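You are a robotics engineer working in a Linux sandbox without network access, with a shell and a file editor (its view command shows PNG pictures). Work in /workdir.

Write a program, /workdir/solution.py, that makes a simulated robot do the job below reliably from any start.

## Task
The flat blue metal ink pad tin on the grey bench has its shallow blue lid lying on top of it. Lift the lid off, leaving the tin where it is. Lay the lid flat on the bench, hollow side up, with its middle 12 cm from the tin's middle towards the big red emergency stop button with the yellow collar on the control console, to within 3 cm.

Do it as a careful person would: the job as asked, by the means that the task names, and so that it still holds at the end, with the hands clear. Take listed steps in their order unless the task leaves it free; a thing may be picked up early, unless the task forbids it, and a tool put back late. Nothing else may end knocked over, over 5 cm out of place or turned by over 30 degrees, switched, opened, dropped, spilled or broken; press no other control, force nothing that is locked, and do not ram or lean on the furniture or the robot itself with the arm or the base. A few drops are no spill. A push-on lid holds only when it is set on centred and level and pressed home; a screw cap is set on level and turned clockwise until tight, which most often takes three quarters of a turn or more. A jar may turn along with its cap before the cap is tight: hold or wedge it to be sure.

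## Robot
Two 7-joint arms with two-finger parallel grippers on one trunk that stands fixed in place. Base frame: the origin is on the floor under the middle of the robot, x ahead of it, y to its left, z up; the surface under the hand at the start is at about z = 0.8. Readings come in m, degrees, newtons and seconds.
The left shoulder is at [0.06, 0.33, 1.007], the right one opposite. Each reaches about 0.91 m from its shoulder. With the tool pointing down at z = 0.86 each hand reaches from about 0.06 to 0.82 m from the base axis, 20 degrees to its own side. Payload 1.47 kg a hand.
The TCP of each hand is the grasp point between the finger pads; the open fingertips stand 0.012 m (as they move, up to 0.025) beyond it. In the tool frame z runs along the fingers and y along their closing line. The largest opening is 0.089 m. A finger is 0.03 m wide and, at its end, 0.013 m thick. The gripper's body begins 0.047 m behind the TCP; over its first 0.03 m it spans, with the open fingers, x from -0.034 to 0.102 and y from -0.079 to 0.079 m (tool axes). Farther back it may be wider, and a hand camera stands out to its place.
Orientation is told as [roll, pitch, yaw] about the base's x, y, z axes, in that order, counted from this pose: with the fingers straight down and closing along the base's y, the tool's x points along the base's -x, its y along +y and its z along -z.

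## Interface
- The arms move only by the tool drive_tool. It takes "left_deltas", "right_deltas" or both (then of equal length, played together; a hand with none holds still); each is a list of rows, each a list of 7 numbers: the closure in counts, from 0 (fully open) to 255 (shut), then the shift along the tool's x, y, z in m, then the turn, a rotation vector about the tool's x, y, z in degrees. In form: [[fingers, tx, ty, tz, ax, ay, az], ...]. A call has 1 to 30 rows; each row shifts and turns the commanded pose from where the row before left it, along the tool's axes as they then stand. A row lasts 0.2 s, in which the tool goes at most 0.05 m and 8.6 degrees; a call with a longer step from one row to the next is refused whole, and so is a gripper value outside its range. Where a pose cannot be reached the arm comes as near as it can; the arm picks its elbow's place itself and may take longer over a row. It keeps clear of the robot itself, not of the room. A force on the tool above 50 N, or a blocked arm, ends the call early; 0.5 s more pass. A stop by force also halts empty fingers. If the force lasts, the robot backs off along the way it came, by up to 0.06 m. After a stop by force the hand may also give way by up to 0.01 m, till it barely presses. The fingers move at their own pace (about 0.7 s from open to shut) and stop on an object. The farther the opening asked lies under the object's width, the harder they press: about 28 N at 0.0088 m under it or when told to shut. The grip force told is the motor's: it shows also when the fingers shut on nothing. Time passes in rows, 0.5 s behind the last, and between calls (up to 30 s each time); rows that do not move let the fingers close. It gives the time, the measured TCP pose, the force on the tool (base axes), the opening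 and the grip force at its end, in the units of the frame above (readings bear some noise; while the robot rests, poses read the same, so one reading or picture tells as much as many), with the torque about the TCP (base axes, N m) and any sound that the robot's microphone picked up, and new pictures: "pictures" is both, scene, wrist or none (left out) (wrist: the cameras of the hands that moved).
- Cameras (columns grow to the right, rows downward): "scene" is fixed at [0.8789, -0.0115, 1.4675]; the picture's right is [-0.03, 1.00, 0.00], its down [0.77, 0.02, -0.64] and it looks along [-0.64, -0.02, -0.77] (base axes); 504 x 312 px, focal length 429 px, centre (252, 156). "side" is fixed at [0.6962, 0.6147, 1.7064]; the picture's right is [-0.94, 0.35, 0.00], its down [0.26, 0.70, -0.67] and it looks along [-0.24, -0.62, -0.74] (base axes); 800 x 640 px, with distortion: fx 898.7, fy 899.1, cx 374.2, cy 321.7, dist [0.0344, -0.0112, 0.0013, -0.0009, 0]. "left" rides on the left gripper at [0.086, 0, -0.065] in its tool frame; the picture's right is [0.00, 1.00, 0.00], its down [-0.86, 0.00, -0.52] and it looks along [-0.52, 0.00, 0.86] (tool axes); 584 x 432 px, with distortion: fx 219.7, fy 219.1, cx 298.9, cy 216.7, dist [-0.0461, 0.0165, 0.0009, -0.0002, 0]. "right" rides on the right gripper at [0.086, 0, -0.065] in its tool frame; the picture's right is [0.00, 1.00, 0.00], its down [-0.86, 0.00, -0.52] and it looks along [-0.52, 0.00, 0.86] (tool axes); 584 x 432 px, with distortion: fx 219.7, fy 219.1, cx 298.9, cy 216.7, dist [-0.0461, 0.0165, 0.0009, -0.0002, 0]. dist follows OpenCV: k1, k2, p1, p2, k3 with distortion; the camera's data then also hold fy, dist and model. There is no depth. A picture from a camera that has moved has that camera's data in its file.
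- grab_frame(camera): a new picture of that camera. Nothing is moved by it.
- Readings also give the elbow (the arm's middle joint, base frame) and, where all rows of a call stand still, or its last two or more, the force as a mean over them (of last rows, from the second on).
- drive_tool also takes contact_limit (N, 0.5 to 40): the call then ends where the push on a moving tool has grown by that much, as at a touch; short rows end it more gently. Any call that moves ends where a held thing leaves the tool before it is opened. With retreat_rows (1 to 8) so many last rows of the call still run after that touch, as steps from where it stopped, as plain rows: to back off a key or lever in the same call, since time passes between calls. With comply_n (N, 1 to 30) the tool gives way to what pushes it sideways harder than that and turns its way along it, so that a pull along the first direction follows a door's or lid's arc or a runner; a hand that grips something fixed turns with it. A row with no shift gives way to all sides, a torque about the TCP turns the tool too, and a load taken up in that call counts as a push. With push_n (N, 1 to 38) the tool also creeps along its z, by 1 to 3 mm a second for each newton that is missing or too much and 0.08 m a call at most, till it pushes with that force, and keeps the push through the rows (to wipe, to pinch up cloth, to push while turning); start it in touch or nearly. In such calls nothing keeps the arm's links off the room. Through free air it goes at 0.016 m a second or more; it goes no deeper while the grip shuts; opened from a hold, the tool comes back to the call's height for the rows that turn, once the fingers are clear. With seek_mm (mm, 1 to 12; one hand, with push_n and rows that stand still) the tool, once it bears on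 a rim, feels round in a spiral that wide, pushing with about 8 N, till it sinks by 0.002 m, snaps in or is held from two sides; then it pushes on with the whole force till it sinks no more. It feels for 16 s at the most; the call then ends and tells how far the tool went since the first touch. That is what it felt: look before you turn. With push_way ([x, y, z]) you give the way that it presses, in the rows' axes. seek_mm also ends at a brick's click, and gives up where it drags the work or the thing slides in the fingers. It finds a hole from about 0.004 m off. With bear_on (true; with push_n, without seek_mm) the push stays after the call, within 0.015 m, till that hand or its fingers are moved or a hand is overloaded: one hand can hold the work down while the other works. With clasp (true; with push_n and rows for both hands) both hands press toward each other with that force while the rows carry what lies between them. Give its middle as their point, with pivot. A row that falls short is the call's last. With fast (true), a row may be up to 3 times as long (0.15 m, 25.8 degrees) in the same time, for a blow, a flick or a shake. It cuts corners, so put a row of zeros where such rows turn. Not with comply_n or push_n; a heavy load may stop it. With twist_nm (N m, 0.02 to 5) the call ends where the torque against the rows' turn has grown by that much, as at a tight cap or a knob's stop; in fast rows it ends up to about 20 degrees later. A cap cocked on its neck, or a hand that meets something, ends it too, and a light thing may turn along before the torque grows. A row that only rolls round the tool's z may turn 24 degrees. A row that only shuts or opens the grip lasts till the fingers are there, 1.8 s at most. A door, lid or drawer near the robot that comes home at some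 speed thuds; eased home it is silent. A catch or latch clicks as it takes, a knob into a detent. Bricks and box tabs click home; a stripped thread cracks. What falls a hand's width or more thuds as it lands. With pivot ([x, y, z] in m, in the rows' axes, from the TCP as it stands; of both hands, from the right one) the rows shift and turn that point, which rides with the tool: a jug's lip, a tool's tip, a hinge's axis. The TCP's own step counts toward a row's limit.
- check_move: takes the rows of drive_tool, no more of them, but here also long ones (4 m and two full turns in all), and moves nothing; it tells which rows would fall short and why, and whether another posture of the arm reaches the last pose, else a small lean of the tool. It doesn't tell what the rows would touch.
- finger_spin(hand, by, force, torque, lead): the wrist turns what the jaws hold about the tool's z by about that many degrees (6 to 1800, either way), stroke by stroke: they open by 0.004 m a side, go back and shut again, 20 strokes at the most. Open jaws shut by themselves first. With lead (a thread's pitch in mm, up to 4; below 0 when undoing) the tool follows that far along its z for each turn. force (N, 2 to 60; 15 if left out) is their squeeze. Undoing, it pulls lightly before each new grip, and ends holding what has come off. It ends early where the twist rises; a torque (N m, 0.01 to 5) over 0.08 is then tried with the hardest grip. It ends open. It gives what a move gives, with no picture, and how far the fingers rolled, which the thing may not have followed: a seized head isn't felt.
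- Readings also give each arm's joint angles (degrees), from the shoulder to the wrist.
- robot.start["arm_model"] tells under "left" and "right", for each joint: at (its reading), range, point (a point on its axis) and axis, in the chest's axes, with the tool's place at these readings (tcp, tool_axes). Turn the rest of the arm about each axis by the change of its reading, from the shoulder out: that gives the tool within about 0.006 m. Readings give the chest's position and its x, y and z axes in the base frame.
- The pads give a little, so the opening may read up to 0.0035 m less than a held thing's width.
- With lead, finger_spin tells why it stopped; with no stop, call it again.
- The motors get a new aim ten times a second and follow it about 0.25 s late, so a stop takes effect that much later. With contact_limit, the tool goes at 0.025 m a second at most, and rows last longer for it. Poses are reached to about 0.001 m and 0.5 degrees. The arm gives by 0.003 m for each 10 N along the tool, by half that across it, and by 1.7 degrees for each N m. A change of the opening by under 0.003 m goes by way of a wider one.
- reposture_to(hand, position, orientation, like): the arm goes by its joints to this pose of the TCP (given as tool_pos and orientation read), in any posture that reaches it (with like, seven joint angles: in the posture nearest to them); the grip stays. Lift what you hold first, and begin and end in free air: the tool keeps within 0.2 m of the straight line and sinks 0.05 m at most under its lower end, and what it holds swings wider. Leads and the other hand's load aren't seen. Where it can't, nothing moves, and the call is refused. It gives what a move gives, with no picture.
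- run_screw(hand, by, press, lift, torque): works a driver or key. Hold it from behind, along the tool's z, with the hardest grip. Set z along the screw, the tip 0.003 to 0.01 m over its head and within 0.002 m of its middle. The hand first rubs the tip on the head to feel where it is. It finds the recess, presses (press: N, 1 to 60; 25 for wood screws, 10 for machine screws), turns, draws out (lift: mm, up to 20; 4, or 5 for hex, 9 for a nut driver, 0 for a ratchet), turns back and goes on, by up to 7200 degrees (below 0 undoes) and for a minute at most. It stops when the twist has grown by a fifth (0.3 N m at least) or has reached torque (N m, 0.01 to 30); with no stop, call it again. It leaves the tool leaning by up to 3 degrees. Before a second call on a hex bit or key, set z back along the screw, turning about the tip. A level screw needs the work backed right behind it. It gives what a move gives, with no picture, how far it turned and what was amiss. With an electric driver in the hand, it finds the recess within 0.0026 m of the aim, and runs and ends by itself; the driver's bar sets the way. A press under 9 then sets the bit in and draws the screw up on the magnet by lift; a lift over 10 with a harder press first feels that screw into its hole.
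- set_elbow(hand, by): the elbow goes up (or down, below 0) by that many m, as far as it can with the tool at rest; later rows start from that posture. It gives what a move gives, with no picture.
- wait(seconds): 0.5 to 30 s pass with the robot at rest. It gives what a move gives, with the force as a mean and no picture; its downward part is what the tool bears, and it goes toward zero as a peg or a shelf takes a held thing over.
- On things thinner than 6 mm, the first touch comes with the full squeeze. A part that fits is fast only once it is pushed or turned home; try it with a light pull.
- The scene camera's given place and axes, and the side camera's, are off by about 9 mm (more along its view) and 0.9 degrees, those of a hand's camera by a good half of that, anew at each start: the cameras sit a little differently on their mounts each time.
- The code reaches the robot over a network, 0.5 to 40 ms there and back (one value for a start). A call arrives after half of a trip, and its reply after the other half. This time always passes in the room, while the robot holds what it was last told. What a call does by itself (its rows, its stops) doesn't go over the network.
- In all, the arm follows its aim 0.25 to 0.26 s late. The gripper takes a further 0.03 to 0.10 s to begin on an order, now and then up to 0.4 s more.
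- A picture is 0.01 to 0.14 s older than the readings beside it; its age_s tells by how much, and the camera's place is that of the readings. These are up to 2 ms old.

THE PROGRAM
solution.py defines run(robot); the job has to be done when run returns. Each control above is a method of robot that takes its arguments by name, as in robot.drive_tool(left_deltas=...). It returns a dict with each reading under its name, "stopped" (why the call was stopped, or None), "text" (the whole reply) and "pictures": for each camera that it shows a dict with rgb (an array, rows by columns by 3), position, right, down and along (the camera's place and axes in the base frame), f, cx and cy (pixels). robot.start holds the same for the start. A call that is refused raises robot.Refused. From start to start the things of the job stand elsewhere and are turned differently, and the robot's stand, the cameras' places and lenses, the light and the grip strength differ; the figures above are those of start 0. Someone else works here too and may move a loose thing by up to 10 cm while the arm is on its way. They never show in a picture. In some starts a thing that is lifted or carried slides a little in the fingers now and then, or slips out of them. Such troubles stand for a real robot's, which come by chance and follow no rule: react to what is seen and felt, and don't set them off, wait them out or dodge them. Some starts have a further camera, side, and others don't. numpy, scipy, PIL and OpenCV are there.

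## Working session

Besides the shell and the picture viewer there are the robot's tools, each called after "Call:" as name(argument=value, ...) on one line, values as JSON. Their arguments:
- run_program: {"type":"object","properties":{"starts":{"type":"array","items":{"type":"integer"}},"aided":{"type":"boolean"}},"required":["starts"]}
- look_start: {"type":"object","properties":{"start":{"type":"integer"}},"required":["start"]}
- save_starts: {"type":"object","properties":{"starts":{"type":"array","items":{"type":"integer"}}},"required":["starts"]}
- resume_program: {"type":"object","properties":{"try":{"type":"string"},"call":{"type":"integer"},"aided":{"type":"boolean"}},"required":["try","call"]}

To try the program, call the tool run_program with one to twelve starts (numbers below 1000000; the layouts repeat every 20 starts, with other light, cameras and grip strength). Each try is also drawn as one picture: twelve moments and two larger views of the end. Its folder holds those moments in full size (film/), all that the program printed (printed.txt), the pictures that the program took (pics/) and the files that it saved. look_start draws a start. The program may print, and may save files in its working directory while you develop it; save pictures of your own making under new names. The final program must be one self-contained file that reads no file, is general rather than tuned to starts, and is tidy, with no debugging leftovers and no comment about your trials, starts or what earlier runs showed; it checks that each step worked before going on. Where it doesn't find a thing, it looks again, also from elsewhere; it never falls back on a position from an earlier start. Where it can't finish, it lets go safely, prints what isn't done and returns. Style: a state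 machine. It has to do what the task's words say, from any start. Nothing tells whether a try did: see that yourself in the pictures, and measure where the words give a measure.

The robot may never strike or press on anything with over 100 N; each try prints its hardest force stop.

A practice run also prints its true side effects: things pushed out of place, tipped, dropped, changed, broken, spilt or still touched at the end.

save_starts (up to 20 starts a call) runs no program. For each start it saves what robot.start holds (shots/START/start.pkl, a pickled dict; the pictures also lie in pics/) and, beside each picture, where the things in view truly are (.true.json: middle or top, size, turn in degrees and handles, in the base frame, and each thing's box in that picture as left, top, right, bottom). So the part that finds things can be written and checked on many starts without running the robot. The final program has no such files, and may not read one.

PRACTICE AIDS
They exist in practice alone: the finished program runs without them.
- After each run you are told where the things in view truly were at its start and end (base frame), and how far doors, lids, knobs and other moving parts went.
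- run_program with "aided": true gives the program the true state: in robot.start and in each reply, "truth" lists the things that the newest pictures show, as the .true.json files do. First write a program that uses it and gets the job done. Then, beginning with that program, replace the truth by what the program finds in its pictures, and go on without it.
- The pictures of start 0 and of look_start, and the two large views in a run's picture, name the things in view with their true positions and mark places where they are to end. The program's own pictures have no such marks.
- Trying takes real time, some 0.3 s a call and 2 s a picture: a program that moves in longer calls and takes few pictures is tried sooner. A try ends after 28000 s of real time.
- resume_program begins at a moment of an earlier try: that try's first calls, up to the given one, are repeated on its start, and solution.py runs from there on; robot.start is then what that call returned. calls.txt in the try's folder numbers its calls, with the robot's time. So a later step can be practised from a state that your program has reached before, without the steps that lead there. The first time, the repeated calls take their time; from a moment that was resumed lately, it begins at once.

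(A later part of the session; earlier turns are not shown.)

```bash
cd /workdir && python dev/sum.py 012
```

```text
012_start20 FT FB.. S. A. G. right,180,0,0,0 L. !carry:off:0.006:-0.008 C D O S. A. G. right,180,0,-0.014,0 L. C D O S. | mark 13 d 119 z 0.804 tin moved 0
012_start22 FT FB.. S. A. G. right,180,0,0,0 L. !carry:7:0.09:0.0:0 O S. A. G. (slip) O S. XX | mark 99 d 76 z 0.804 tin moved 0
012_start27 FT FB.. S. A. G. left,0,0,0,0 L. !carry:off:-0.006:0.01 C D O S. A. G. left,0,0,0.014,0 L. C D O S. | mark 25 d 120 z 0.804 tin moved 0
012_start31 FT FB.. S. A.. G. right,180,0,0,0 L. !carry:5:-0.02:0.12:40 O S. A. G. right,180,0,-0.014,0 L. C D O S. | mark 19 d 120 z 0.804 tin moved 0
012_start33 FT FB.. S. A. G. right,180,0,0,0 L. C !set_down:giveup XX (stop) | mark 121 d 1 z 0.834 tin moved 0
012_start36 FT FB.. S. !approach:blind:1 A. O S. A. G. right,180,0,-0.014,0 L. !carry:2:0.1:0.0:0 O S. A. G. right,180,0,0.014,0 L. C D O S. | mark 15 d 119 z 0.804 tin moved 0
012_start41 !find_tin:nopics FT. !find_button:nobutton:2 FB..... S. A. G. right,180,0,0,0 L. C D O S. | mark 13 d 119 z 0.804 tin moved 0
012_start48 FT FB.. S. A. G. right,180,0,0,0 L. C !set_down:pass D O !survey:blind:5 S..... FT.... S. | mark 4 d 120 z 0.804 tin moved 0
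012_start77 FT FB.. S. A. G. right,180,10,0,0 L. !carry:3 O S. A. G. right,180,10,-0.014,0 L. !carry:4 O S. A. G. right,180,20,0,0 L. !carry:off:0.0:0.012 C D O S. A. G. right,180,10,-0.028,0 L. C D O S. | mark 7 d 120 z 0.804 tin moved 0
```

```bash
cd /workdir && wc dev/main.py && cat -n dev/main.py | sed -n 1,420p
```

```text
  884  4429 38286 dev/main.py
     1	"""Lift the lid off the ink pad tin and lay it on the bench, hollow side up,
     2	12 cm from the tin towards the emergency stop button.
     3	
     4	The lid is gripped across its width and carried level, without being turned over.
     5	Units are metres and degrees; poses are in the base frame unless said otherwise.
     6	"""
     7	
     8	from collections import Counter
     9	from dataclasses import dataclass
    10	from enum import Enum, auto
    11	from functools import partial
    12	from itertools import combinations, product
    13	
    14	import cv2
    15	import numpy as np
    16	from scipy.ndimage import gaussian_filter1d, map_coordinates
    17	from scipy.optimize import least_squares
    18	from scipy.spatial.transform import Rotation
    19	
    20	# The job
    21	OFFSET = 0.12                 # from the tin's middle to the lid's middle
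    22	TOLERANCE = 0.03
    23	WELL_PLACED = 0.004           # a lid that lies farther off than this is laid again
    24	
    25	# The things: length, width, height
    26	LID = np.array([0.086, 0.062, 0.008])
    27	TIN = np.array([0.081, 0.0575, 0.008])
    28	PAD_TOP = 0.011               # the pad stands a little above the tin's wall
    29	RED_IN_BLUE = 0.5             # the paint's colour: red less this much blue is even in light and shade
    30	COLLAR_RADIUS = 0.018         # a ring that lies on the button's yellow collar
    31	COLLAR_DEPTH = 0.030          # the collar lies this far below the middle of the red part
    32	BENCH_ABOUT = 0.8
    33	
    34	# The gripper: closure in counts, and how far the tips stand beyond the TCP at each gap
    35	OPEN, AJAR, GRIP = 0, 36, 115
    36	AJAR_GAP = 0.077
    37	TIP_GAPS = [0.054, 0.061, 0.068, 0.079, 0.089]
    38	TIP_LENGTHS = [0.0224, 0.0210, 0.0195, 0.0160, 0.0120]
    39	FINGER_WIDTH, FINGER_THICKNESS = 0.030, 0.013
    40	BODY_CORNERS = list(product((-0.034, 0.102), (-0.079, 0.079), [-0.047]))
    41	PAD_END, PAD_INSET = 0.0107, 0.0008   # an open finger's pad, as the hand camera sees it
    42	
    43	# The handling
    44	FULL_BITE, LEAST_BITE = 0.013, 0.002  # how far the fingertips reach below the lid's rim
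    45	STANDOFF = 0.035
    46	CARRY_HEIGHT = 0.031          # of the lid's underside above the bench
    47	SURVEY_HEIGHT = 0.17
    48	MOST_VISITS = 12              # to any one state
    49	
    50	# The grips to choose from: the tool's heading and lean against the lid, its shift along the lid,
    51	# and the turn that the lid may be given on the way to keep it within reach
    52	HEADINGS = (0, 180)
    53	LEANS = (0, -10, 10, -20, 20, -30)
    54	SHIFTS = (0, -0.014, 0.014, -0.028, 0.028)
    55	TURNS = (0, -25, 25, -50, 50)
    56	
    57	UP = np.array([0.0, 0.0, 1.0])
    58	FINGERS_DOWN = np.diag([-1.0, 1.0, -1.0])
    59	SIDE = {"left": 1.0, "right": -1.0}
    60	
    61	# Places to look around from: hand, position, pitch, yaw
    62	LOOKOUTS = [
    63	    ("right", (0.50, -0.12, 1.15), -28, -25),
    64	    ("right", (0.52, -0.42, 1.15), -28, -10),
    65	    ("right", (0.60, -0.27, 1.12), -20, -20),
    66	    ("right", (0.42, -0.40, 1.20), -25, -50),
    67	    ("left", (0.50, 0.12, 1.15), -28, 0),
    68	    ("left", (0.52, 0.40, 1.15), -28, 15),
    69	]
    70	
    71	
    72	# --------------------------------------------------------------------------- geometry
    73	
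    74	def turned(roll=0.0, pitch=0.0, yaw=0.0):
    75	    return Rotation.from_euler("xyz", [roll, pitch, yaw], degrees=True).as_matrix()
    76	
    77	
    78	@dataclass
    79	class Pose:
    80	    p: np.ndarray
    81	    R: np.ndarray
    82	
    83	    def __matmul__(self, other):
    84	        return Pose(self.world(other.p), self.R @ other.R)
    85	
    86	    def world(self, points):
    87	        return self.p + np.asarray(points) @ self.R.T
    88	
    89	    def local(self, points):
    90	        return (np.asarray(points) - self.p) @ self.R
    91	
    92	    def inverse(self):
    93	        return Pose(-self.R.T @ self.p, self.R.T)
    94	
    95	    def raised(self, by):
    96	        return Pose(self.p + by * UP, self.R)
    97	
    98	    def near(self, other, distance, angle):
    99	        return np.linalg.norm(self.p - other.p) <= distance and self.angle_to(other) <= angle
   100	
   101	    def angle_to(self, other):
   102	        return np.degrees(Rotation.from_matrix(self.R.T @ other.R).magnitude())
   103	
   104	    @property
   105	    def yaw(self):
   106	        """The heading of the x axis."""
   107	        return np.degrees(np.arctan2(self.R[1, 0], self.R[0, 0]))
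   108	
   109	    @property
   110	    def tilt(self):
   111	        return np.degrees(np.arccos(min(1.0, abs(self.R[2, 2]))))
   112	
   113	
   114	@dataclass
   115	class Layout:
   116	    """Where the tin and the lid are: the middle of each underside, with x along the length."""
   117	    tin: Pose
   118	    lid: Pose
   119	
   120	    @property
   121	    def bench(self):
   122	        return self.tin.p[2]
   123	
   124	    @property
   125	    def middle(self):
   126	        return (self.tin.p + self.lid.p) / 2
   127	
   128	    @property
   129	    def stacked(self):
   130	        return np.linalg.norm((self.lid.p - self.tin.p)[:2]) < 0.02
   131	
   132	    def boxes(self):
   133	        return box_corners(self.tin, TIN), box_corners(self.lid, LID)
   134	
   135	
   136	def box_corners(pose, size):
   137	    return pose.world(np.array(list(product((-0.5, 0.5), (-0.5, 0.5), (0, 1)))) * size)
   138	
   139	
   140	def upright(pose):
   141	    """The tool's axes with the same heading and the fingers straight down."""
   142	    return turned(yaw=pose.yaw + 180) @ FINGERS_DOWN
   143	
   144	
   145	# --------------------------------------------------------------------------- pictures
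   146	
   147	class View:
   148	    """A picture with its camera, evened out so that grey things look grey."""
   149	
   150	    def __init__(self, picture):
   151	        axes = np.column_stack([picture["right"], picture["down"], picture["along"]])
   152	        self.camera = Pose(np.array(picture["position"], float), axes.astype(float))
   153	        self.f = picture["f"]
   154	        self.matrix = np.array([[self.f, 0, picture["cx"]],
   155	                                [0, picture.get("fy", self.f), picture["cy"]],
   156	                                [0, 0, 1.0]])
   157	        self.dist = np.array(picture.get("dist", np.zeros(5)), float)
   158	
   159	        rgb = cv2.GaussianBlur(np.asarray(picture["rgb"], np.float32), (0, 0), 0.7)
   160	        samples = rgb[::4, ::4].reshape(-1, 3)
   161	        low, high = samples.min(1), samples.max(1)
   162	        grey = samples[(low > 80) & (high - low < 0.22 * high)]
   163	        self.rgb = rgb / np.maximum(np.median(grey if len(grey) else samples, axis=0), 1)
   164	        red, green, blue = np.moveaxis(self.rgb, 2, 0)
   165	        self.blue = (blue - (red + green) / 2) / (blue + 0.14) > 0.14
   166	        self.dark = (self.rgb.max(2) < 0.45) & ~self.blue
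   167	        self.bare = ~self.blue & ~self.dark
   168	
   169	    def undistorted(self, pixels):
   170	        pixels = np.asarray(pixels, float).reshape(-1, 1, 2)
   171	        return cv2.undistortPoints(pixels, self.matrix, self.dist).reshape(-1, 2)
   172	
   173	    def rays(self, pixels):
   174	        flat = self.undistorted(pixels)
   175	        rays = np.column_stack([flat, np.ones(len(flat))]) @ self.camera.R.T
   176	        return rays / np.linalg.norm(rays, axis=1, keepdims=True)
   177	
   178	    def pixels(self, points):
   179	        local = self.camera.local(np.reshape(points, (-1, 3)))
   180	        return cv2.projectPoints(local, np.zeros(3), np.zeros(3), self.matrix, self.dist)[0][:, 0]
   181	
   182	    def sample(self, image, pixels):
   183	        return map_coordinates(image.astype(np.float32), [pixels[..., 1], pixels[..., 0]], order=1)
   184	
   185	    def covered_by(self, corners):
   186	        """The mask of the pixels that a convex body takes up."""
   187	        mask = np.zeros(self.blue.shape, np.uint8)
   188	        pixels = np.clip(self.pixels(corners), -5000, 5000).round().astype(np.int32)
   189	        return cv2.fillConvexPoly(mask, cv2.convexHull(pixels), 1).astype(bool)
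   190	
   191	    def outside(self, edge, corners):
   192	        """How many pixels each undistorted edge point lies outside a convex body's outline."""
   193	        local = self.camera.local(corners)
   194	        flat = local[:, :2] / np.maximum(local[:, 2:], 0.01)
   195	        hull = flat[cv2.convexHull(flat.astype(np.float32), returnPoints=False)[:, 0]]
   196	        sides = np.roll(hull, -1, axis=0) - hull
   197	        normals = sides[:, ::-1] * [1, -1] / (np.linalg.norm(sides, axis=1, keepdims=True) + 1e-12)
   198	        return (edge @ normals.T - (hull * normals).sum(1)).max(1) * self.f
   199	
   200	    def edge(self, mask, count=160):
   201	        """Sub-pixel points of a dark patch's outline, where it stands against something light."""
   202	        ring = outline(mask)
   203	        normals = gaussian_filter1d(ring, 2, axis=0, order=1, mode="wrap")[:, ::-1] * [-1, 1]
   204	        normals /= np.linalg.norm(normals, axis=1, keepdims=True) + 1e-9
   205	        every = max(1, len(ring) // count)
   206	        ring, normals = ring[::every], normals[::every]
   207	        steps = np.arange(-3, 4.01, 0.25)
   208	        across = ring[:, None] + steps[:, None] * normals[:, None]
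   209	        red, blue = self.sample(self.rgb[..., 0], across), self.sample(self.rgb[..., 2], across)
   210	        rise = np.gradient(red - RED_IN_BLUE * blue, axis=1)
   211	        weight = np.clip(rise - 0.6 * rise.max(1, keepdims=True), 0, None) + 1e-9
   212	        points = ring + normals * (weight @ steps / weight.sum(1))[:, None]
   213	        return points[red[:, -1] > np.maximum(red.min(1) + 0.11, 0.36)]
   214	
   215	
   216	def outline(mask):
   217	    rings, _ = cv2.findContours(mask.astype(np.uint8), cv2.RETR_EXTERNAL, cv2.CHAIN_APPROX_NONE)
   218	    return max(rings, key=len)[:, 0].astype(float)
   219	
   220	
   221	def patches(mask, least):
   222	    """The connected parts of a mask that have at least so many pixels, the largest first."""
   223	    _, labels, stats, _ = cv2.connectedComponentsWithStats(mask.astype(np.uint8))
   224	    areas = stats[:, cv2.CC_STAT_AREA]
   225	    return [labels == i for i in np.argsort(-areas) if i and areas[i] >= least]
   226	
   227	
   228	def mount_error(view, tool, gap):
   229	    """How far a hand camera sits from its given place, in tool axes, told by the open fingers."""
   230	    rows, columns = np.indices(view.dark.shape)
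   231	    fingers = []
   232	    for side in (-1, 1):
   233	        face = gap / 2 + PAD_INSET
   234	        column, row = view.pixels(tool.world([0, side * face, 0]))[0]
   235	        found = patches(view.dark & (np.hypot(columns - column, rows - row) < 75), 500)
   236	        edge = view.edge(found[0], 400) if found else []
   237	        if len(edge) < 60:
   238	            return None
   239	        inward, below_tip = -side * edge[:, 0], edge[:, 1] - edge[:, 1].min()
   240	        edge = edge[(inward > inward[below_tip < 1.5].mean() - 2) & (below_tip < 0.26 * view.f)]
   241	        if len(edge) < 40:
   242	            return None
   243	        corners = list(product((-0.0148, 0.0148), (side * face, side * (face + 0.008)), (-0.03, PAD_END)))
   244	        fingers.append((view.undistorted(edge), np.array(corners)))
   245	
   246	    def misses(error):
   247	        return np.concatenate([view.outside(edge, tool.world(corners - error)) for edge, corners in fingers])
   248	
   249	    fit = least_squares(misses, np.zeros(3), loss="soft_l1", f_scale=0.5, x_scale=0.001)
   250	    return fit.x if np.mean(np.abs(fit.fun) < 1.5) > 0.85 and np.linalg.norm(fit.x) < 0.025 else None
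   251	
   252	
   253	# --------------------------------------------------------------------------- finding the tin and the lid
   254	
   255	@dataclass
   256	class Blob:
   257	    mask: np.ndarray
   258	    pose: Pose                # on the bench, with x along its length
   259	    area: float               # in lids
   260	
   261	
   262	def blue_blobs(view, bench):
   263	    """The blue patches that are about as large as the tin, the lid, both or a part of them."""
   264	    blobs = []
   265	    for mask in patches(view.blue, 120):
   266	        rays = view.rays(outline(mask))
   267	        if rays[:, 2].max() > -0.2:
   268	            continue
   269	        ring = view.camera.p + rays * ((bench + PAD_TOP - view.camera.p[2]) / rays[:, 2:])
   270	        ring = (ring[:, :2] * 1000).astype(np.float32)
   271	        moments = cv2.moments(ring)
   272	        area = moments["m00"] / 1e6 / (LID[0] * LID[1])
   273	        if 0.15 < area < 2.8:
   274	            _, (a, b), yaw = cv2.minAreaRect(ring)
   275	            x, y = np.array([moments["m10"], moments["m01"]]) / moments["m00"] / 1000
   276	            blobs.append(Blob(mask, Pose(np.array([x, y, bench]), turned(yaw=yaw + 90 * (b > a))), area))
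   277	    return blobs
   278	
   279	
   280	def closed_layout(x, y, bench, yaw):
   281	    """The lid lies squarely on the tin."""
   282	    tin = Pose(np.array([x, y, bench]), turned(yaw=yaw))
   283	    return Layout(tin, tin.raised(PAD_TOP))
   284	
   285	
   286	def free_layout(x, y, bench, yaw, lid_x, lid_y, lid_z, lid_roll, lid_pitch, lid_yaw):
   287	    """The lid is anywhere."""
   288	    return Layout(Pose(np.array([x, y, bench]), turned(yaw=yaw)),
   289	                  Pose(np.array([lid_x, lid_y, lid_z]), turned(lid_roll, lid_pitch, lid_yaw)))
   290	
   291	
   292	def resting_layout(on_tin, x, y, bench, yaw, lid_x, lid_y, *lid_angles):
   293	    """The lid lies on the tin's pad, or its lowest corner is on the bench."""
   294	    height = PAD_TOP if on_tin else np.abs(turned(*lid_angles)[2, :2]) @ LID[:2] / 2
   295	    return free_layout(x, y, bench, yaw, lid_x, lid_y, bench + height, *lid_angles)
   296	
   297	
   298	def fit_outline(view, edge, model, guess, spread):
   299	    """Fit a layout's outline to edge points; spread tells how far each value may be from its guess.
   300	
   301	    Gives the cost, the share of the points that the outline meets, and the layout.
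   302	    """
   303	    guess, spread = np.array(guess, float), np.array(spread)
   304	
   305	    def misses(steps):
   306	        tin, lid = model(*guess + steps * spread).boxes()
   307	        return np.append(np.minimum(view.outside(edge, tin), view.outside(edge, lid)), steps)
   308	
   309	    steps = np.zeros(len(guess))
   310	    for loss, scale in (("soft_l1", 2.0), ("cauchy", 0.7)):
   311	        fit = least_squares(misses, steps, loss=loss, f_scale=scale, max_nfev=25, ftol=1e-4)
   312	        steps = fit.x
   313	    layout = model(*guess + steps * spread)
   314	    close = max(1.3, 0.001 * view.f / np.linalg.norm(layout.lid.p - view.camera.p))
   315	    return fit.cost, np.mean(np.abs(fit.fun[:len(edge)]) < close), layout
   316	
   317	
   318	def fit_closed(view, edge, blob):
   319	    return fit_outline(view, edge, closed_layout, [*blob.pose.p, blob.pose.yaw], [0.02, 0.02, 0.01, 20])
   320	
   321	
   322	def agreement(view, blobs, layout):
   323	    """The share of the blue and of the layout's outline that overlap; what fingers hide doesn't count.
   324	
   325	    It is zero unless most of the lid is in sight.
   326	    """
   327	    tin, lid = (view.covered_by(corners) for corners in layout.boxes())
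   328	    whole_lid = cv2.contourArea(cv2.convexHull(np.float32(view.pixels(box_corners(layout.lid, LID)))))
   329	    if (lid & view.blue).sum() < 0.6 * whole_lid:
   330	        return 0.0
   331	    model = (tin | lid) & ~view.dark
   332	    return (model & view.blue).sum() / np.any([model, *(blob.mask for blob in blobs)], axis=0).sum()
   333	
   334	
   335	def spot_tin(views):
   336	    """The rough layout from far pictures: the blue patch that looks most like the closed tin."""
   337	    best, best_score = None, 0.7
   338	    for view in views:
   339	        for blob in blue_blobs(view, BENCH_ABOUT):
   340	            edge = view.edge(blob.mask)
   341	            if blob.area < 0.6 or len(edge) < 30 or np.linalg.norm(blob.pose.p[:2]) > 0.95:
   342	                continue
   343	            _, met, layout = fit_closed(view, view.undistorted(edge), blob)
   344	            score = agreement(view, [blob], layout) * (1 + met) / 2 - 3 * abs(layout.bench - BENCH_ABOUT)
   345	            if score > best_score:
   346	                best, best_score = closed_layout(*blob.pose.p, layout.tin.yaw), score
   347	    return best
   348	
   349	
   350	def free_guesses(blobs, last):
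   351	    """Pairs of places, (tin, lid), from which to fit things that don't lie neatly on each other."""
   352	    def opposite(pose):
   353	        centre = np.average([blob.pose.p for blob in blobs], axis=0, weights=[blob.area for blob in blobs])
   354	        return [Pose(2 * centre - pose.p, turned(yaw=pose.yaw + turn)) for turn in (0, -30, 30, 90)]
   355	
   356	    pairs = [(last.tin, last.lid)]
   357	    if len(blobs) > 1:
   358	        pairs += [(blobs[0].pose, blobs[1].pose), (blobs[1].pose, blobs[0].pose)]
   359	    pairs += [(last.tin, blob.pose) for blob in blobs[:2]]
   360	    pairs += [(last.tin, lid) for lid in opposite(last.tin)]
   361	    pairs += [(tin, last.lid) for tin in opposite(last.lid)]
   362	    return pairs
   363	
   364	
   365	def fit_free(view, edge, blobs, last):
   366	    """The best fit with the lid anywhere; where fits are as good, the tin has stayed in its place."""
   367	    fits = []
   368	    for tin, lid in free_guesses(blobs, last):
   369	        guess = [*tin.p[:2], last.bench, tin.yaw, *lid.p[:2], last.bench + PAD_TOP / 2, 0, 0, lid.yaw]
   370	        cost, met, layout = fit_outline(view, edge, free_layout, guess,
   371	                                        [0.003, 0.003, 0, 3, 0.02, 0.02, 0.005, 8, 8, 20])
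   372	        moved = np.linalg.norm(layout.tin.p - last.tin.p) > 0.01
   373	        fits.append((cost + 5 * moved, layout))
   374	        if met > 0.95 and not moved:
   375	            break
   376	    return min(fits, key=lambda fit: fit[0])[1]
   377	
   378	
   379	def fit_resting(view, edge, rough):
   380	    """Refine a fit so that the lid lies level on the tin, lies level on the bench or leans."""
   381	    tin, lid = rough.tin, rough.lid
   382	    if lid.tilt > 4:
   383	        on_tin, angles, tilt_spread = False, Rotation.from_matrix(lid.R).as_euler("xyz", degrees=True), 4
   384	    else:
   385	        on_tin, angles, tilt_spread = all(np.abs(tin.local(lid.p)[:2]) < TIN[:2] / 2), (0, 0, lid.yaw), 0
   386	    return fit_outline(view, edge, partial(resting_layout, on_tin), [*tin.p, tin.yaw, *lid.p[:2], *angles],
   387	                       [0.003, 0.003, 0.002, 3, 0.01, 0.01, tilt_spread, tilt_spread, 5])
   388	
   389	
   390	def measure_layout(view, blobs, last):
   391	    """The layout that explains a hand camera's picture, or None."""
   392	    edge = np.vstack([view.edge(blob.mask, 220) for blob in blobs]) if blobs else []
   393	    if len(edge) < 60:
   394	        return None
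   395	    edge = view.undistorted(edge)
   396	
   397	    _, met, layout = fit_closed(view, edge, blobs[0])
   398	    if met < 0.93 or not last.stacked:
   399	        _, met, layout = fit_resting(view, edge, fit_free(view, edge, blobs, last))
   400	    if met < 0.85 or agreement(view, blobs, layout) < 0.85:
   401	        return None
   402	    if layout.lid.R[:, 0] @ last.lid.R[:, 0] < 0:
   403	        layout.lid.R = layout.lid.R @ turned(yaw=180)
   404	    return layout
   405	
   406	
   407	def tin_in_place(view, tin):
   408	    """Whether no bare bench shows where the tin should be."""
   409	    mask = view.covered_by(box_corners(tin, TIN - [0.006, 0.006, 0]))
   410	    return (mask & view.bare).sum() <= 0.04 * mask.sum()
   411	
   412	
   413	def hollow_side_up(view, lid):
   414	    """Whether the inside of a wall shows as a band that differs from the floor next to it."""
   415	    contrasts = []
   416	    for axis, side in product((0, 1), (-1, 1)):
   417	        wall = np.zeros((15, 3))
   418	        wall[:, axis] = side * (LID[axis] / 2 - 0.001)
   419	        wall[:, 1 - axis] = np.linspace(-0.35, 0.35, 15) * LID[1 - axis]
   420	        floor = wall.copy()
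```

```bash
cd /workdir && cat -n dev/main.py | sed -n 420,900p
```

```text
   420	        floor = wall.copy()
   421	        floor[:, axis] -= side * 0.005
   422	        wall[:, 2], floor[:, 2] = LID[2] / 2, 0.001
   423	        shades = [view.sample(view.rgb.mean(2), view.pixels(lid.world(line))) for line in (wall, floor)]
   424	        contrasts.append(abs(np.median(shades[0] / (shades[1] + 1e-6)) - 1))
   425	    return max(contrasts) > 0.1
   426	
   427	
   428	# --------------------------------------------------------------------------- finding the button
   429	
   430	def red_spots(view):
   431	    """The rays to the compact red patches of a picture, each with its width in radians."""
   432	    red, green, blue = np.moveaxis(view.rgb, 2, 0)
   433	    mask = (red > 0.4) & (np.maximum(green, blue) < 0.6 * red) & (np.abs(green - blue) < 0.18 * red)
   434	    spots = []
   435	    for patch in patches(mask, 25):
   436	        rows, columns = np.nonzero(patch)
   437	        if max(np.ptp(rows), np.ptp(columns)) < 3 * np.sqrt(len(rows)):
   438	            spots.append((view.rays([columns.mean(), rows.mean()])[0], np.sqrt(len(rows)) / view.f))
   439	    return spots
   440	
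   441	
   442	def collar_share(view, point):
   443	    """How much of a level ring below the point is yellow."""
   444	    red, green, blue = np.moveaxis(view.rgb, 2, 0)
   445	    yellow = (red > 0.8) & (green > 0.7 * red) & (blue < 0.85 * green)
   446	    angles = np.radians(np.arange(0, 360, 15))
   447	    ring = COLLAR_RADIUS * np.column_stack([np.cos(angles), np.sin(angles), 0 * angles])
   448	    return max(view.sample(yellow, view.pixels(point + ring - depth * COLLAR_DEPTH * UP)).mean()
   449	               for depth in (0.7, 0.85, 1.0, 1.15))
   450	
   451	
   452	def locate_button(views, bench):
   453	    """Where two pictures agree on a red thing of the button's size over a yellow collar, or None."""
   454	    best, best_share = None, 0.4
   455	    for (a, spots_a), (b, spots_b) in combinations([(view, red_spots(view)) for view in views], 2):
   456	        for (ray_a, width_a), (ray_b, width_b) in product(spots_a, spots_b):
   457	            if ray_a @ ray_b > np.cos(np.radians(10)):
   458	                continue
   459	            ranges = np.linalg.lstsq(np.column_stack([ray_a, -ray_b]), b.camera.p - a.camera.p, rcond=None)[0]
   460	            ends = a.camera.p + ranges[0] * ray_a, b.camera.p + ranges[1] * ray_b
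   461	            point, widths = np.mean(ends, axis=0), ranges * [width_a, width_b]
   462	            if (np.linalg.norm(ends[0] - ends[1]) < 0.025 and 0.015 < widths.min() and widths.max() < 0.07
   463	                    and 0.02 < point[2] - bench < 0.3):
   464	                share = (collar_share(a, point) + collar_share(b, point)) / 2
   465	                if share > best_share:
   466	                    best, best_share = point, share
   467	    return best
   468	
   469	
   470	# --------------------------------------------------------------------------- the arms
   471	
   472	class Arm:
   473	    """One arm with its gripper and its camera."""
   474	
   475	    def __init__(self, robot, hand):
   476	        self.robot, self.hand, self.reading = robot, hand, robot.start
   477	        self.closure = OPEN
   478	        self.mount_error = np.zeros(3)
   479	
   480	        model = robot.start["arm_model"][hand]
   481	        shoulder, elbow, wrist = (np.array(model["point"][joint]) for joint in (1, 3, 5))
   482	        chest = Pose(np.array(robot.start["chest position"]), np.array(robot.start["chest axes"]).T)
   483	        wrist_in_tool = np.array(model["tool_axes"]) @ (wrist - model["tcp"])
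   484	        self.shoulder = chest.world(shoulder)
   485	        self.length = np.linalg.norm(elbow - shoulder) + np.linalg.norm(wrist - elbow)
   486	        self.wrist_aside, self.wrist_back = np.hypot(*wrist_in_tool[:2]), wrist_in_tool[2]
   487	
   488	    @property
   489	    def pose(self):
   490	        return Pose(np.array(self.reading[f"{self.hand}_tool_pos"]),
   491	                    turned(*self.reading[f"{self.hand}_orientation"]) @ FINGERS_DOWN)
   492	
   493	    @property
   494	    def gap(self):
   495	        return self.reading[f"{self.hand}_finger_gap"]
   496	
   497	    @property
   498	    def holds_lid(self):
   499	        return self.closure == GRIP and abs(self.gap - LID[1]) < 0.005
   500	
   501	    @property
   502	    def touched(self):
   503	        return "force" in (self.reading["stopped"] or "")
   504	
   505	    def slack(self, pose):
   506	        """How much of the arm's length is to spare at this pose."""
   507	        x, y, z = pose.local(self.shoulder)
   508	        return self.length - np.hypot(np.hypot(x, y) - self.wrist_aside, z - self.wrist_back)
   509	
   510	    def within_reach(self, pose):
   511	        """The pose, drawn towards the shoulder as far as is needed to reach it with ease."""
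   512	        inward = (self.shoulder - pose.p) * [1, 1, 0]
   513	        poses = (Pose(pose.p + share * inward, pose.R) for share in np.arange(0, 0.6, 0.01))
   514	        return next((drawn for drawn in poses if self.slack(drawn) > 0.02), pose)
   515	
   516	    def rows(self, start, end, count):
   517	        shift = (end.p - start.p) / count
   518	        turn = Rotation.from_matrix(start.R.T @ end.R).as_rotvec() / count
   519	        axes = (start.R @ Rotation.from_rotvec(turn * row).as_matrix() for row in range(count))
   520	        return [[self.closure, *(shift @ R).tolist(), *np.degrees(turn).tolist()] for R in axes]
   521	
   522	    def can_follow(self, poses):
   523	        rows = [self.rows(start, end, 1)[0] for start, end in zip([self.pose, *poses], poses)]
   524	        return "every row is in reach" in self.robot.check_move(**{f"{self.hand}_deltas": rows})["text"]
   525	
   526	    def move(self, target, step=0.04, **options):
   527	        """Go straight to a pose. Tells whether the tool got there."""
   528	        start = self.pose
   529	        count = np.ceil(max(np.linalg.norm(target.p - start.p) / step, start.angle_to(target) / 7))
   530	        rows = self.rows(start, target, int(np.clip(count, 1, 30)))
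   531	        self.reading = self.robot.drive_tool(**{f"{self.hand}_deltas": rows}, **options)
   532	        return not self.reading["stopped"] and self.pose.near(target, 0.006, 3)
   533	
   534	    def travel(self, target):
   535	        """Go to a pose through free air, going on once more if the move ends early without a touch."""
   536	        return self.move(target) or (not self.touched and self.move(target))
   537	
   538	    def lower_to_touch(self, lowest, step):
   539	        """Sink until the tool touches something or is down at that height. Tells whether it touched."""
   540	        self.move(self.pose.raised(lowest - self.pose.p[2]), step, contact_limit=3)
   541	        return self.touched
   542	
   543	    def set_fingers(self, closure):
   544	        self.closure = closure
   545	        self.reading = self.robot.drive_tool(**{f"{self.hand}_deltas": [[closure, 0, 0, 0, 0, 0, 0]]})
   546	
   547	    def rise_to(self, height):
   548	        if self.pose.p[2] < height - 0.005:
   549	            self.travel(self.within_reach(self.pose.raised(height - self.pose.p[2])))
   550	
   551	    def park(self, bench):
   552	        self.rise_to(bench + 0.12)
   553	        self.travel(Pose(np.array([0.40, 0.36 * SIDE[self.hand], bench + 0.3]), upright(self.pose)))
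   554	
   555	    def look(self, calibrate=False):
   556	        """A picture of the hand's camera; with open fingers over the bench it can be calibrated first."""
   557	        view = View(self.robot.grab_frame(camera=self.hand)["pictures"][self.hand])
   558	        error = mount_error(view, self.pose, self.gap) if calibrate else None
   559	        if error is not None:
   560	            self.mount_error = error
   561	        view.camera.p += self.pose.R @ self.mount_error
   562	        return view
   563	
   564	
   565	# --------------------------------------------------------------------------- planning a grip
   566	
   567	@dataclass
   568	class Plan:
   569	    arm: Arm
   570	    way: tuple                # the hand and its heading
   571	    hold: tuple               # the tool's lean, and its shift along the lid
   572	    turn: float               # of the lid on the way
   573	    grip: Pose                # the tool, with the lid where it lies
   574	    place: Pose               # the tool, with the lid flat on the bench at the goal
   575	    lid_at_goal: Pose
   576	    cost: float
   577	
   578	    @property
   579	    def style(self):
   580	        return *self.way, *self.hold, self.turn
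   581	
   582	    @property
   583	    def standoff(self):
   584	        return Pose(self.grip.world([0, 0, -STANDOFF]), self.grip.R)
   585	
   586	
   587	def fingertips(gaps):
   588	    """Points all over the end faces of both fingers at these gaps, in the tool frame."""
   589	    return np.array([(x, side * (gap / 2 + y), np.interp(gap, TIP_GAPS, TIP_LENGTHS))
   590	                     for gap, side, x, y in product(gaps, (-1, 1), np.linspace(-0.5, 0.5, 7) * FINGER_WIDTH,
   591	                                                    np.linspace(0, FINGER_THICKNESS, 4))])
   592	
   593	
   594	TIPS_HOLDING = fingertips([LID[1]])
   595	TIPS_CLOSING = fingertips(np.linspace(LID[1], AJAR_GAP, 3))
   596	
   597	
   598	def deepest_grip(layout, heading, lean, shift):
   599	    """A grip across the lid's width, as deep as the bench and the tin allow.
   600	
   601	    Gives the tool's pose in the lid's frame and how far the fingertips reach below the rim.
   602	    """
   603	    R = turned(yaw=heading) @ turned(pitch=lean) @ FINGERS_DOWN
   604	    tips = TIPS_HOLDING @ R.T
   605	    tool = Pose(np.array([shift - tips[:, 0].mean(), 0, LID[2] - FULL_BITE - tips[:, 2].min()]), R)
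   606	    swept = layout.tin.local((layout.lid @ tool).world(TIPS_CLOSING))
   607	    over_tin = np.all(np.abs(swept[:, :2]) < TIN[:2] / 2 + [0.003, 0.001], axis=1)
   608	    lack = max(0.0, np.max(np.where(over_tin, PAD_TOP + 0.001, 0.0007) - swept[:, 2])) / layout.lid.R[2, 2]
   609	    return tool.raised(lack), FULL_BITE - lack
   610	
   611	
   612	def plans(arms, layout, goal):
   613	    """All ways within reach to take the lid to the goal. A deep, central, upright grip costs least."""
   614	    for heading, lean, shift in product(HEADINGS, LEANS, SHIFTS):
   615	        tool, bite = deepest_grip(layout, heading, lean, shift)
   616	        grip = layout.lid @ tool
   617	        if bite < LEAST_BITE or grip.world(BODY_CORNERS)[:, 2].min() < layout.bench + PAD_TOP + 0.003:
   618	            continue
   619	        for arm, turn in product(arms, TURNS):
   620	            lid_at_goal = Pose(goal, turned(yaw=layout.lid.yaw + turn))
   621	            place = lid_at_goal @ tool
   622	            slack = min(arm.slack(grip.raised(STANDOFF)), arm.slack(place.raised(CARRY_HEIGHT)))
   623	            if slack >= 0.006:
   624	                cost = (1000 * (FULL_BITE - bite) + 60 * abs(shift) + 0.1 * abs(lean) + 0.03 * abs(turn)
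   625	                        + 150 * max(0.0, 0.025 - slack) - 2 * slack + 0.005 * arm.pose.angle_to(grip))
   626	                yield Plan(arm, (arm.hand, heading), (lean, shift), turn, grip, place, lid_at_goal, cost)
   627	
   628	
   629	# --------------------------------------------------------------------------- the state machine
   630	
   631	class State(Enum):
   632	    FIND_TIN = auto()
   633	    FIND_BUTTON = auto()
   634	    SURVEY = auto()
   635	    APPROACH = auto()
   636	    GRIP = auto()
   637	    LIFT = auto()
   638	    CARRY = auto()
   639	    SET_DOWN = auto()
   640	    LET_GO = auto()
   641	    GIVE_UP = auto()
   642	    END = auto()
   643	
   644	
   645	class Job:
   646	    """Each state is a method of the same name; it checks its own result and gives the next state."""
   647	
   648	    def __init__(self, robot):
   649	        self.robot = robot
   650	        self.arms = {hand: Arm(robot, hand) for hand in SIDE}
   651	        self.arm = None       # the arm at work
   652	        self.layout = None
   653	        self.button = None
   654	        self.plan = None
   655	        self.grips_used = Counter()
   656	        self.visits = Counter()
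   657	        self.trouble = ""
   658	
   659	    def run(self):
   660	        state = State.FIND_TIN
   661	        while state is not State.END:
   662	            self.visits[state] += 1
   663	            if self.visits[state] > MOST_VISITS:
   664	                state = self.fail(f"{state.name} was tried too often")
   665	            try:
   666	                state = getattr(self, state.name.lower())()
   667	            except self.robot.Refused as refusal:
   668	                state = State.END if state is State.GIVE_UP else self.fail(f"a move was refused: {refusal}")
   669	
   670	    # ----- helpers
   671	
   672	    def fail(self, trouble):
   673	        self.trouble = trouble
   674	        return State.GIVE_UP
   675	
   676	    @property
   677	    def bench(self):
   678	        return self.layout.bench if self.layout else BENCH_ABOUT
   679	
   680	    @property
   681	    def goal(self):
   682	        towards = (self.button - self.layout.tin.p) * [1, 1, 0]
   683	        return self.layout.tin.p + OFFSET * towards / np.linalg.norm(towards)
   684	
   685	    @property
   686	    def miss(self):
   687	        """How far the lid is from the goal; infinite unless it lies flat on the bench."""
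   688	        lid = self.layout.lid
   689	        flat = lid.tilt < 1 and lid.p[2] < self.bench + PAD_TOP / 2
   690	        return np.linalg.norm(lid.p - self.goal) if flat else np.inf
   691	
   692	    def look_around(self, straight_down):
   693	        """Pictures from one lookout after the other."""
   694	        for hand, position, pitch, yaw in LOOKOUTS:
   695	            self.take_up(self.arms[hand])
   696	            axes = turned(0, 0 if straight_down else pitch, yaw) @ FINGERS_DOWN
   697	            self.arm.travel(Pose(np.array(position), axes))
   698	            yield self.arm.look()
   699	
   700	    def take_up(self, arm):
   701	        """Make this the arm at work, with the other one out of its way."""
   702	        if arm is not self.arm:
   703	            for other in self.arms.values():
   704	                if other is not arm:
   705	                    other.park(self.bench)
   706	            self.arm = arm
   707	
   708	    def choose_plan(self):
   709	        """Keep the best plan that the arm's joints can follow. Tells whether there is one.
   710	
   711	        The present plan is preferred; a grip that has been used without finishing the job is avoided.
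   712	        """
   713	        def cost(plan):
   714	            kept = self.plan or plan
   715	            change = (plan.style != kept.style) + 3 * (plan.way != kept.way)
   716	            return plan.cost + change + 2 * self.grips_used[plan.way, plan.hold]
   717	
   718	        checked = Counter()
   719	        for plan in sorted(plans(self.arms.values(), self.layout, self.goal), key=cost):
   720	            checked[plan.way] += 1
   721	            if checked[plan.way] > 3:
   722	                continue
   723	            self.take_up(plan.arm)
   724	            if plan.arm.can_follow([plan.standoff, plan.grip, plan.place.raised(CARRY_HEIGHT), plan.place]):
   725	                self.plan = plan
   726	                return True
   727	        return False
   728	
   729	    def measure(self, view, around):
   730	        """Update the layout from a picture. Gives whether that worked, and the blue patches near by."""
   731	        blobs = [blob for blob in blue_blobs(view, self.bench) if np.linalg.norm(blob.pose.p - around) < 0.2]
   732	        layout = measure_layout(view, blobs, self.layout)
   733	        self.layout = layout or self.layout
   734	        return layout is not None, blobs
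   735	
   736	    # ----- states
   737	
   738	    def find_tin(self):
   739	        """Find the tin in the pictures of all cameras, else from the lookouts."""
   740	        if self.visits[State.FIND_TIN] > 3:
   741	            return self.fail("the tin and the lid could not be made out")
   742	        if self.layout is None:
   743	            pictures = list(self.robot.start["pictures"].values())
   744	        else:
   745	            self.arm.park(self.bench)
   746	            pictures = [self.robot.grab_frame(camera=camera)["pictures"][camera]
   747	                        for camera in self.robot.start["pictures"]]
   748	        layout = spot_tin([View(picture) for picture in pictures])
   749	        if layout is None:
   750	            sightings = (spot_tin([view]) for view in self.look_around(straight_down=True))
   751	            layout = next(filter(None, sightings), None)
   752	        if layout is None:
   753	            return self.fail("the tin was not found")
   754	        self.layout = layout
   755	        return State.FIND_BUTTON if self.button is None else State.SURVEY
   756	
   757	    def find_button(self):
   758	        """Look towards the console from more and more places, until two of them show the button."""
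   759	        views = []
   760	        for view in self.look_around(straight_down=False):
   761	            views.append(view)
   762	            self.button = locate_button(views, self.bench)
   763	            if self.button is not None:
   764	                return State.SURVEY
   765	        return self.fail("the emergency stop button was not found")
   766	
   767	    def survey(self):
   768	        """Look at the tin and the lid from above, before a grip and after letting go."""
   769	        if self.arm.pose.p[2] > self.bench + SURVEY_HEIGHT + 0.05 and self.choose_plan():
   770	            axes = upright(self.plan.grip)
   771	        else:
   772	            axes = upright(self.arm.pose)
   773	        around = self.layout.middle
   774	        for x, y, height in ((0, 0, 0), (0, 0, 0.03), (0.04, 0.04, 0), (-0.03, -0.04, 0), (0, 0, 0.1)):
   775	            position = np.append(around[:2], self.bench + SURVEY_HEIGHT + height) + axes @ [x, y, 0]
   776	            self.arm.travel(self.arm.within_reach(Pose(position, axes)))
   777	            view = self.arm.look(calibrate=True)
   778	            measured, blobs = self.measure(view, around)
   779	            if measured:
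   780	                break
   781	            if blobs:
   782	                around = np.mean([blob.pose.p for blob in blobs], axis=0)
   783	        else:
   784	            return State.FIND_TIN
   785	
   786	        tries_left = self.visits[State.SURVEY] < MOST_VISITS and self.visits[State.APPROACH] < MOST_VISITS
   787	        if self.miss > WELL_PLACED and tries_left and self.choose_plan():
   788	            return State.APPROACH
   789	        if self.miss > TOLERANCE:
   790	            return self.fail("no way was found to take the lid from where it lies")
   791	        if not hollow_side_up(view, self.layout.lid):
   792	            return self.fail("the lid is in its place, but its hollow side was not seen to be up")
   793	        print(f"Done: the lid lies hollow side up, {1000 * self.miss:.0f} mm from its place.")
   794	        return State.END
   795	
   796	    def approach(self):
   797	        """Stand off just above the lid, until a close look agrees with the plan."""
   798	        for _ in range(4):
   799	            aimed = self.plan
   800	            if not self.arm.pose.near(aimed.standoff, 0.03, 15):
   801	                self.arm.travel(self.arm.within_reach(aimed.standoff.raised(0.05)))
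   802	            if not self.arm.travel(aimed.standoff):
   803	                break
   804	            measured, _ = self.measure(self.arm.look(calibrate=True), self.layout.middle)
   805	            if not measured or not self.choose_plan():
   806	                break
   807	            if self.plan.arm is aimed.arm and self.plan.grip.near(aimed.grip, 0.008, 6):
   808	                return State.GRIP
   809	        return State.LET_GO
   810	
   811	    def grip(self):
   812	        """Lower the fingers on both sides of the lid, see that it is still there, and close them."""
   813	        arm, grip = self.arm, self.plan.grip
   814	        arm.closure = AJAR
   815	        if not arm.move(Pose(grip.world([0, 0, -0.02]), grip.R), 0.01):
   816	            return State.LET_GO
   817	        arm.move(grip, 0.003, contact_limit=4)
   818	        for _ in range(2):
   819	            if not arm.touched and not arm.pose.near(grip, 0.001, 1.5):
   820	                arm.move(grip, 0.001, contact_limit=4)
   821	        if not arm.pose.near(grip, 0.003, 3):
   822	            return State.LET_GO
   823	
   824	        lid = self.layout.lid
   825	        measured, _ = self.measure(arm.look(), self.layout.middle)
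   826	        if measured and not self.layout.lid.near(lid, 0.005, 8):
   827	            return State.LET_GO
   828	        arm.set_fingers(GRIP)
   829	        return State.LIFT if arm.holds_lid else State.LET_GO
   830	
   831	    def lift(self):
   832	        """Raise the lid clear of the tin and see that the tin has stayed behind."""
   833	        arm = self.arm
   834	        arm.move(arm.pose.raised(self.bench + CARRY_HEIGHT - self.layout.lid.p[2]), 0.005)
   835	        if not arm.holds_lid:
   836	            return State.LET_GO
   837	        if not tin_in_place(arm.look(), self.layout.tin):
   838	            arm.lower_to_touch(self.plan.grip.p[2], 0.002)
   839	            return State.LET_GO
   840	        return State.CARRY
   841	
   842	    def carry(self):
   843	        """Take the lid, low and level, to above the goal. Where that fails, it is set down short."""
   844	        arm, above = self.arm, self.plan.place.raised(CARRY_HEIGHT)
   845	        for _ in range(2):
   846	            if arm.move(above, 0.015) or arm.touched or not arm.holds_lid:
   847	                break
   848	        return State.SET_DOWN if arm.holds_lid else State.LET_GO
   849	
   850	    def set_down(self):
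   851	        """Lower the lid until it or the fingertips rest on the bench."""
   852	        arm, place = self.arm, self.plan.place
   853	        level = place.p[2] + max(0.0, self.bench - place.world(TIPS_HOLDING)[:, 2].min())
   854	        for height, step in ((0.008, 0.003), (-0.008, 0.001), (-0.02, 0.001)):
   855	            if arm.lower_to_touch(level + height, step) or not arm.holds_lid:
   856	                break
   857	        self.layout.lid = self.plan.lid_at_goal
   858	        return State.LET_GO
   859	
   860	    def let_go(self):
   861	        """Open the fingers and rise, then look at what became of the lid."""
   862	        arm = self.arm
   863	        if arm.closure == GRIP:
   864	            arm.set_fingers(AJAR)
   865	        arm.move(Pose(arm.pose.world([0, 0, -0.03]), arm.pose.R), 0.01)
   866	        arm.closure = OPEN
   867	        arm.rise_to(self.bench + 0.09)
   868	        self.grips_used[self.plan.way, self.plan.hold] += 1
   869	        return State.SURVEY
   870	
   871	    def give_up(self):
   872	        """Say what isn't done, put down what the hand holds and take the hand away."""
   873	        print(f"Not done: the lid has not been confirmed to lie in its place, because {self.trouble}.")
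   874	        if self.arm is not None:
   875	            if self.arm.holds_lid:
   876	                self.arm.lower_to_touch(self.bench + 0.012, 0.0015)
   877	            if self.arm.closure != OPEN:
   878	                self.arm.set_fingers(AJAR)
   879	            self.arm.rise_to(self.bench + SURVEY_HEIGHT)
   880	        return State.END
   881	
   882	
   883	def run(robot):
   884	    Job(robot).run()
```

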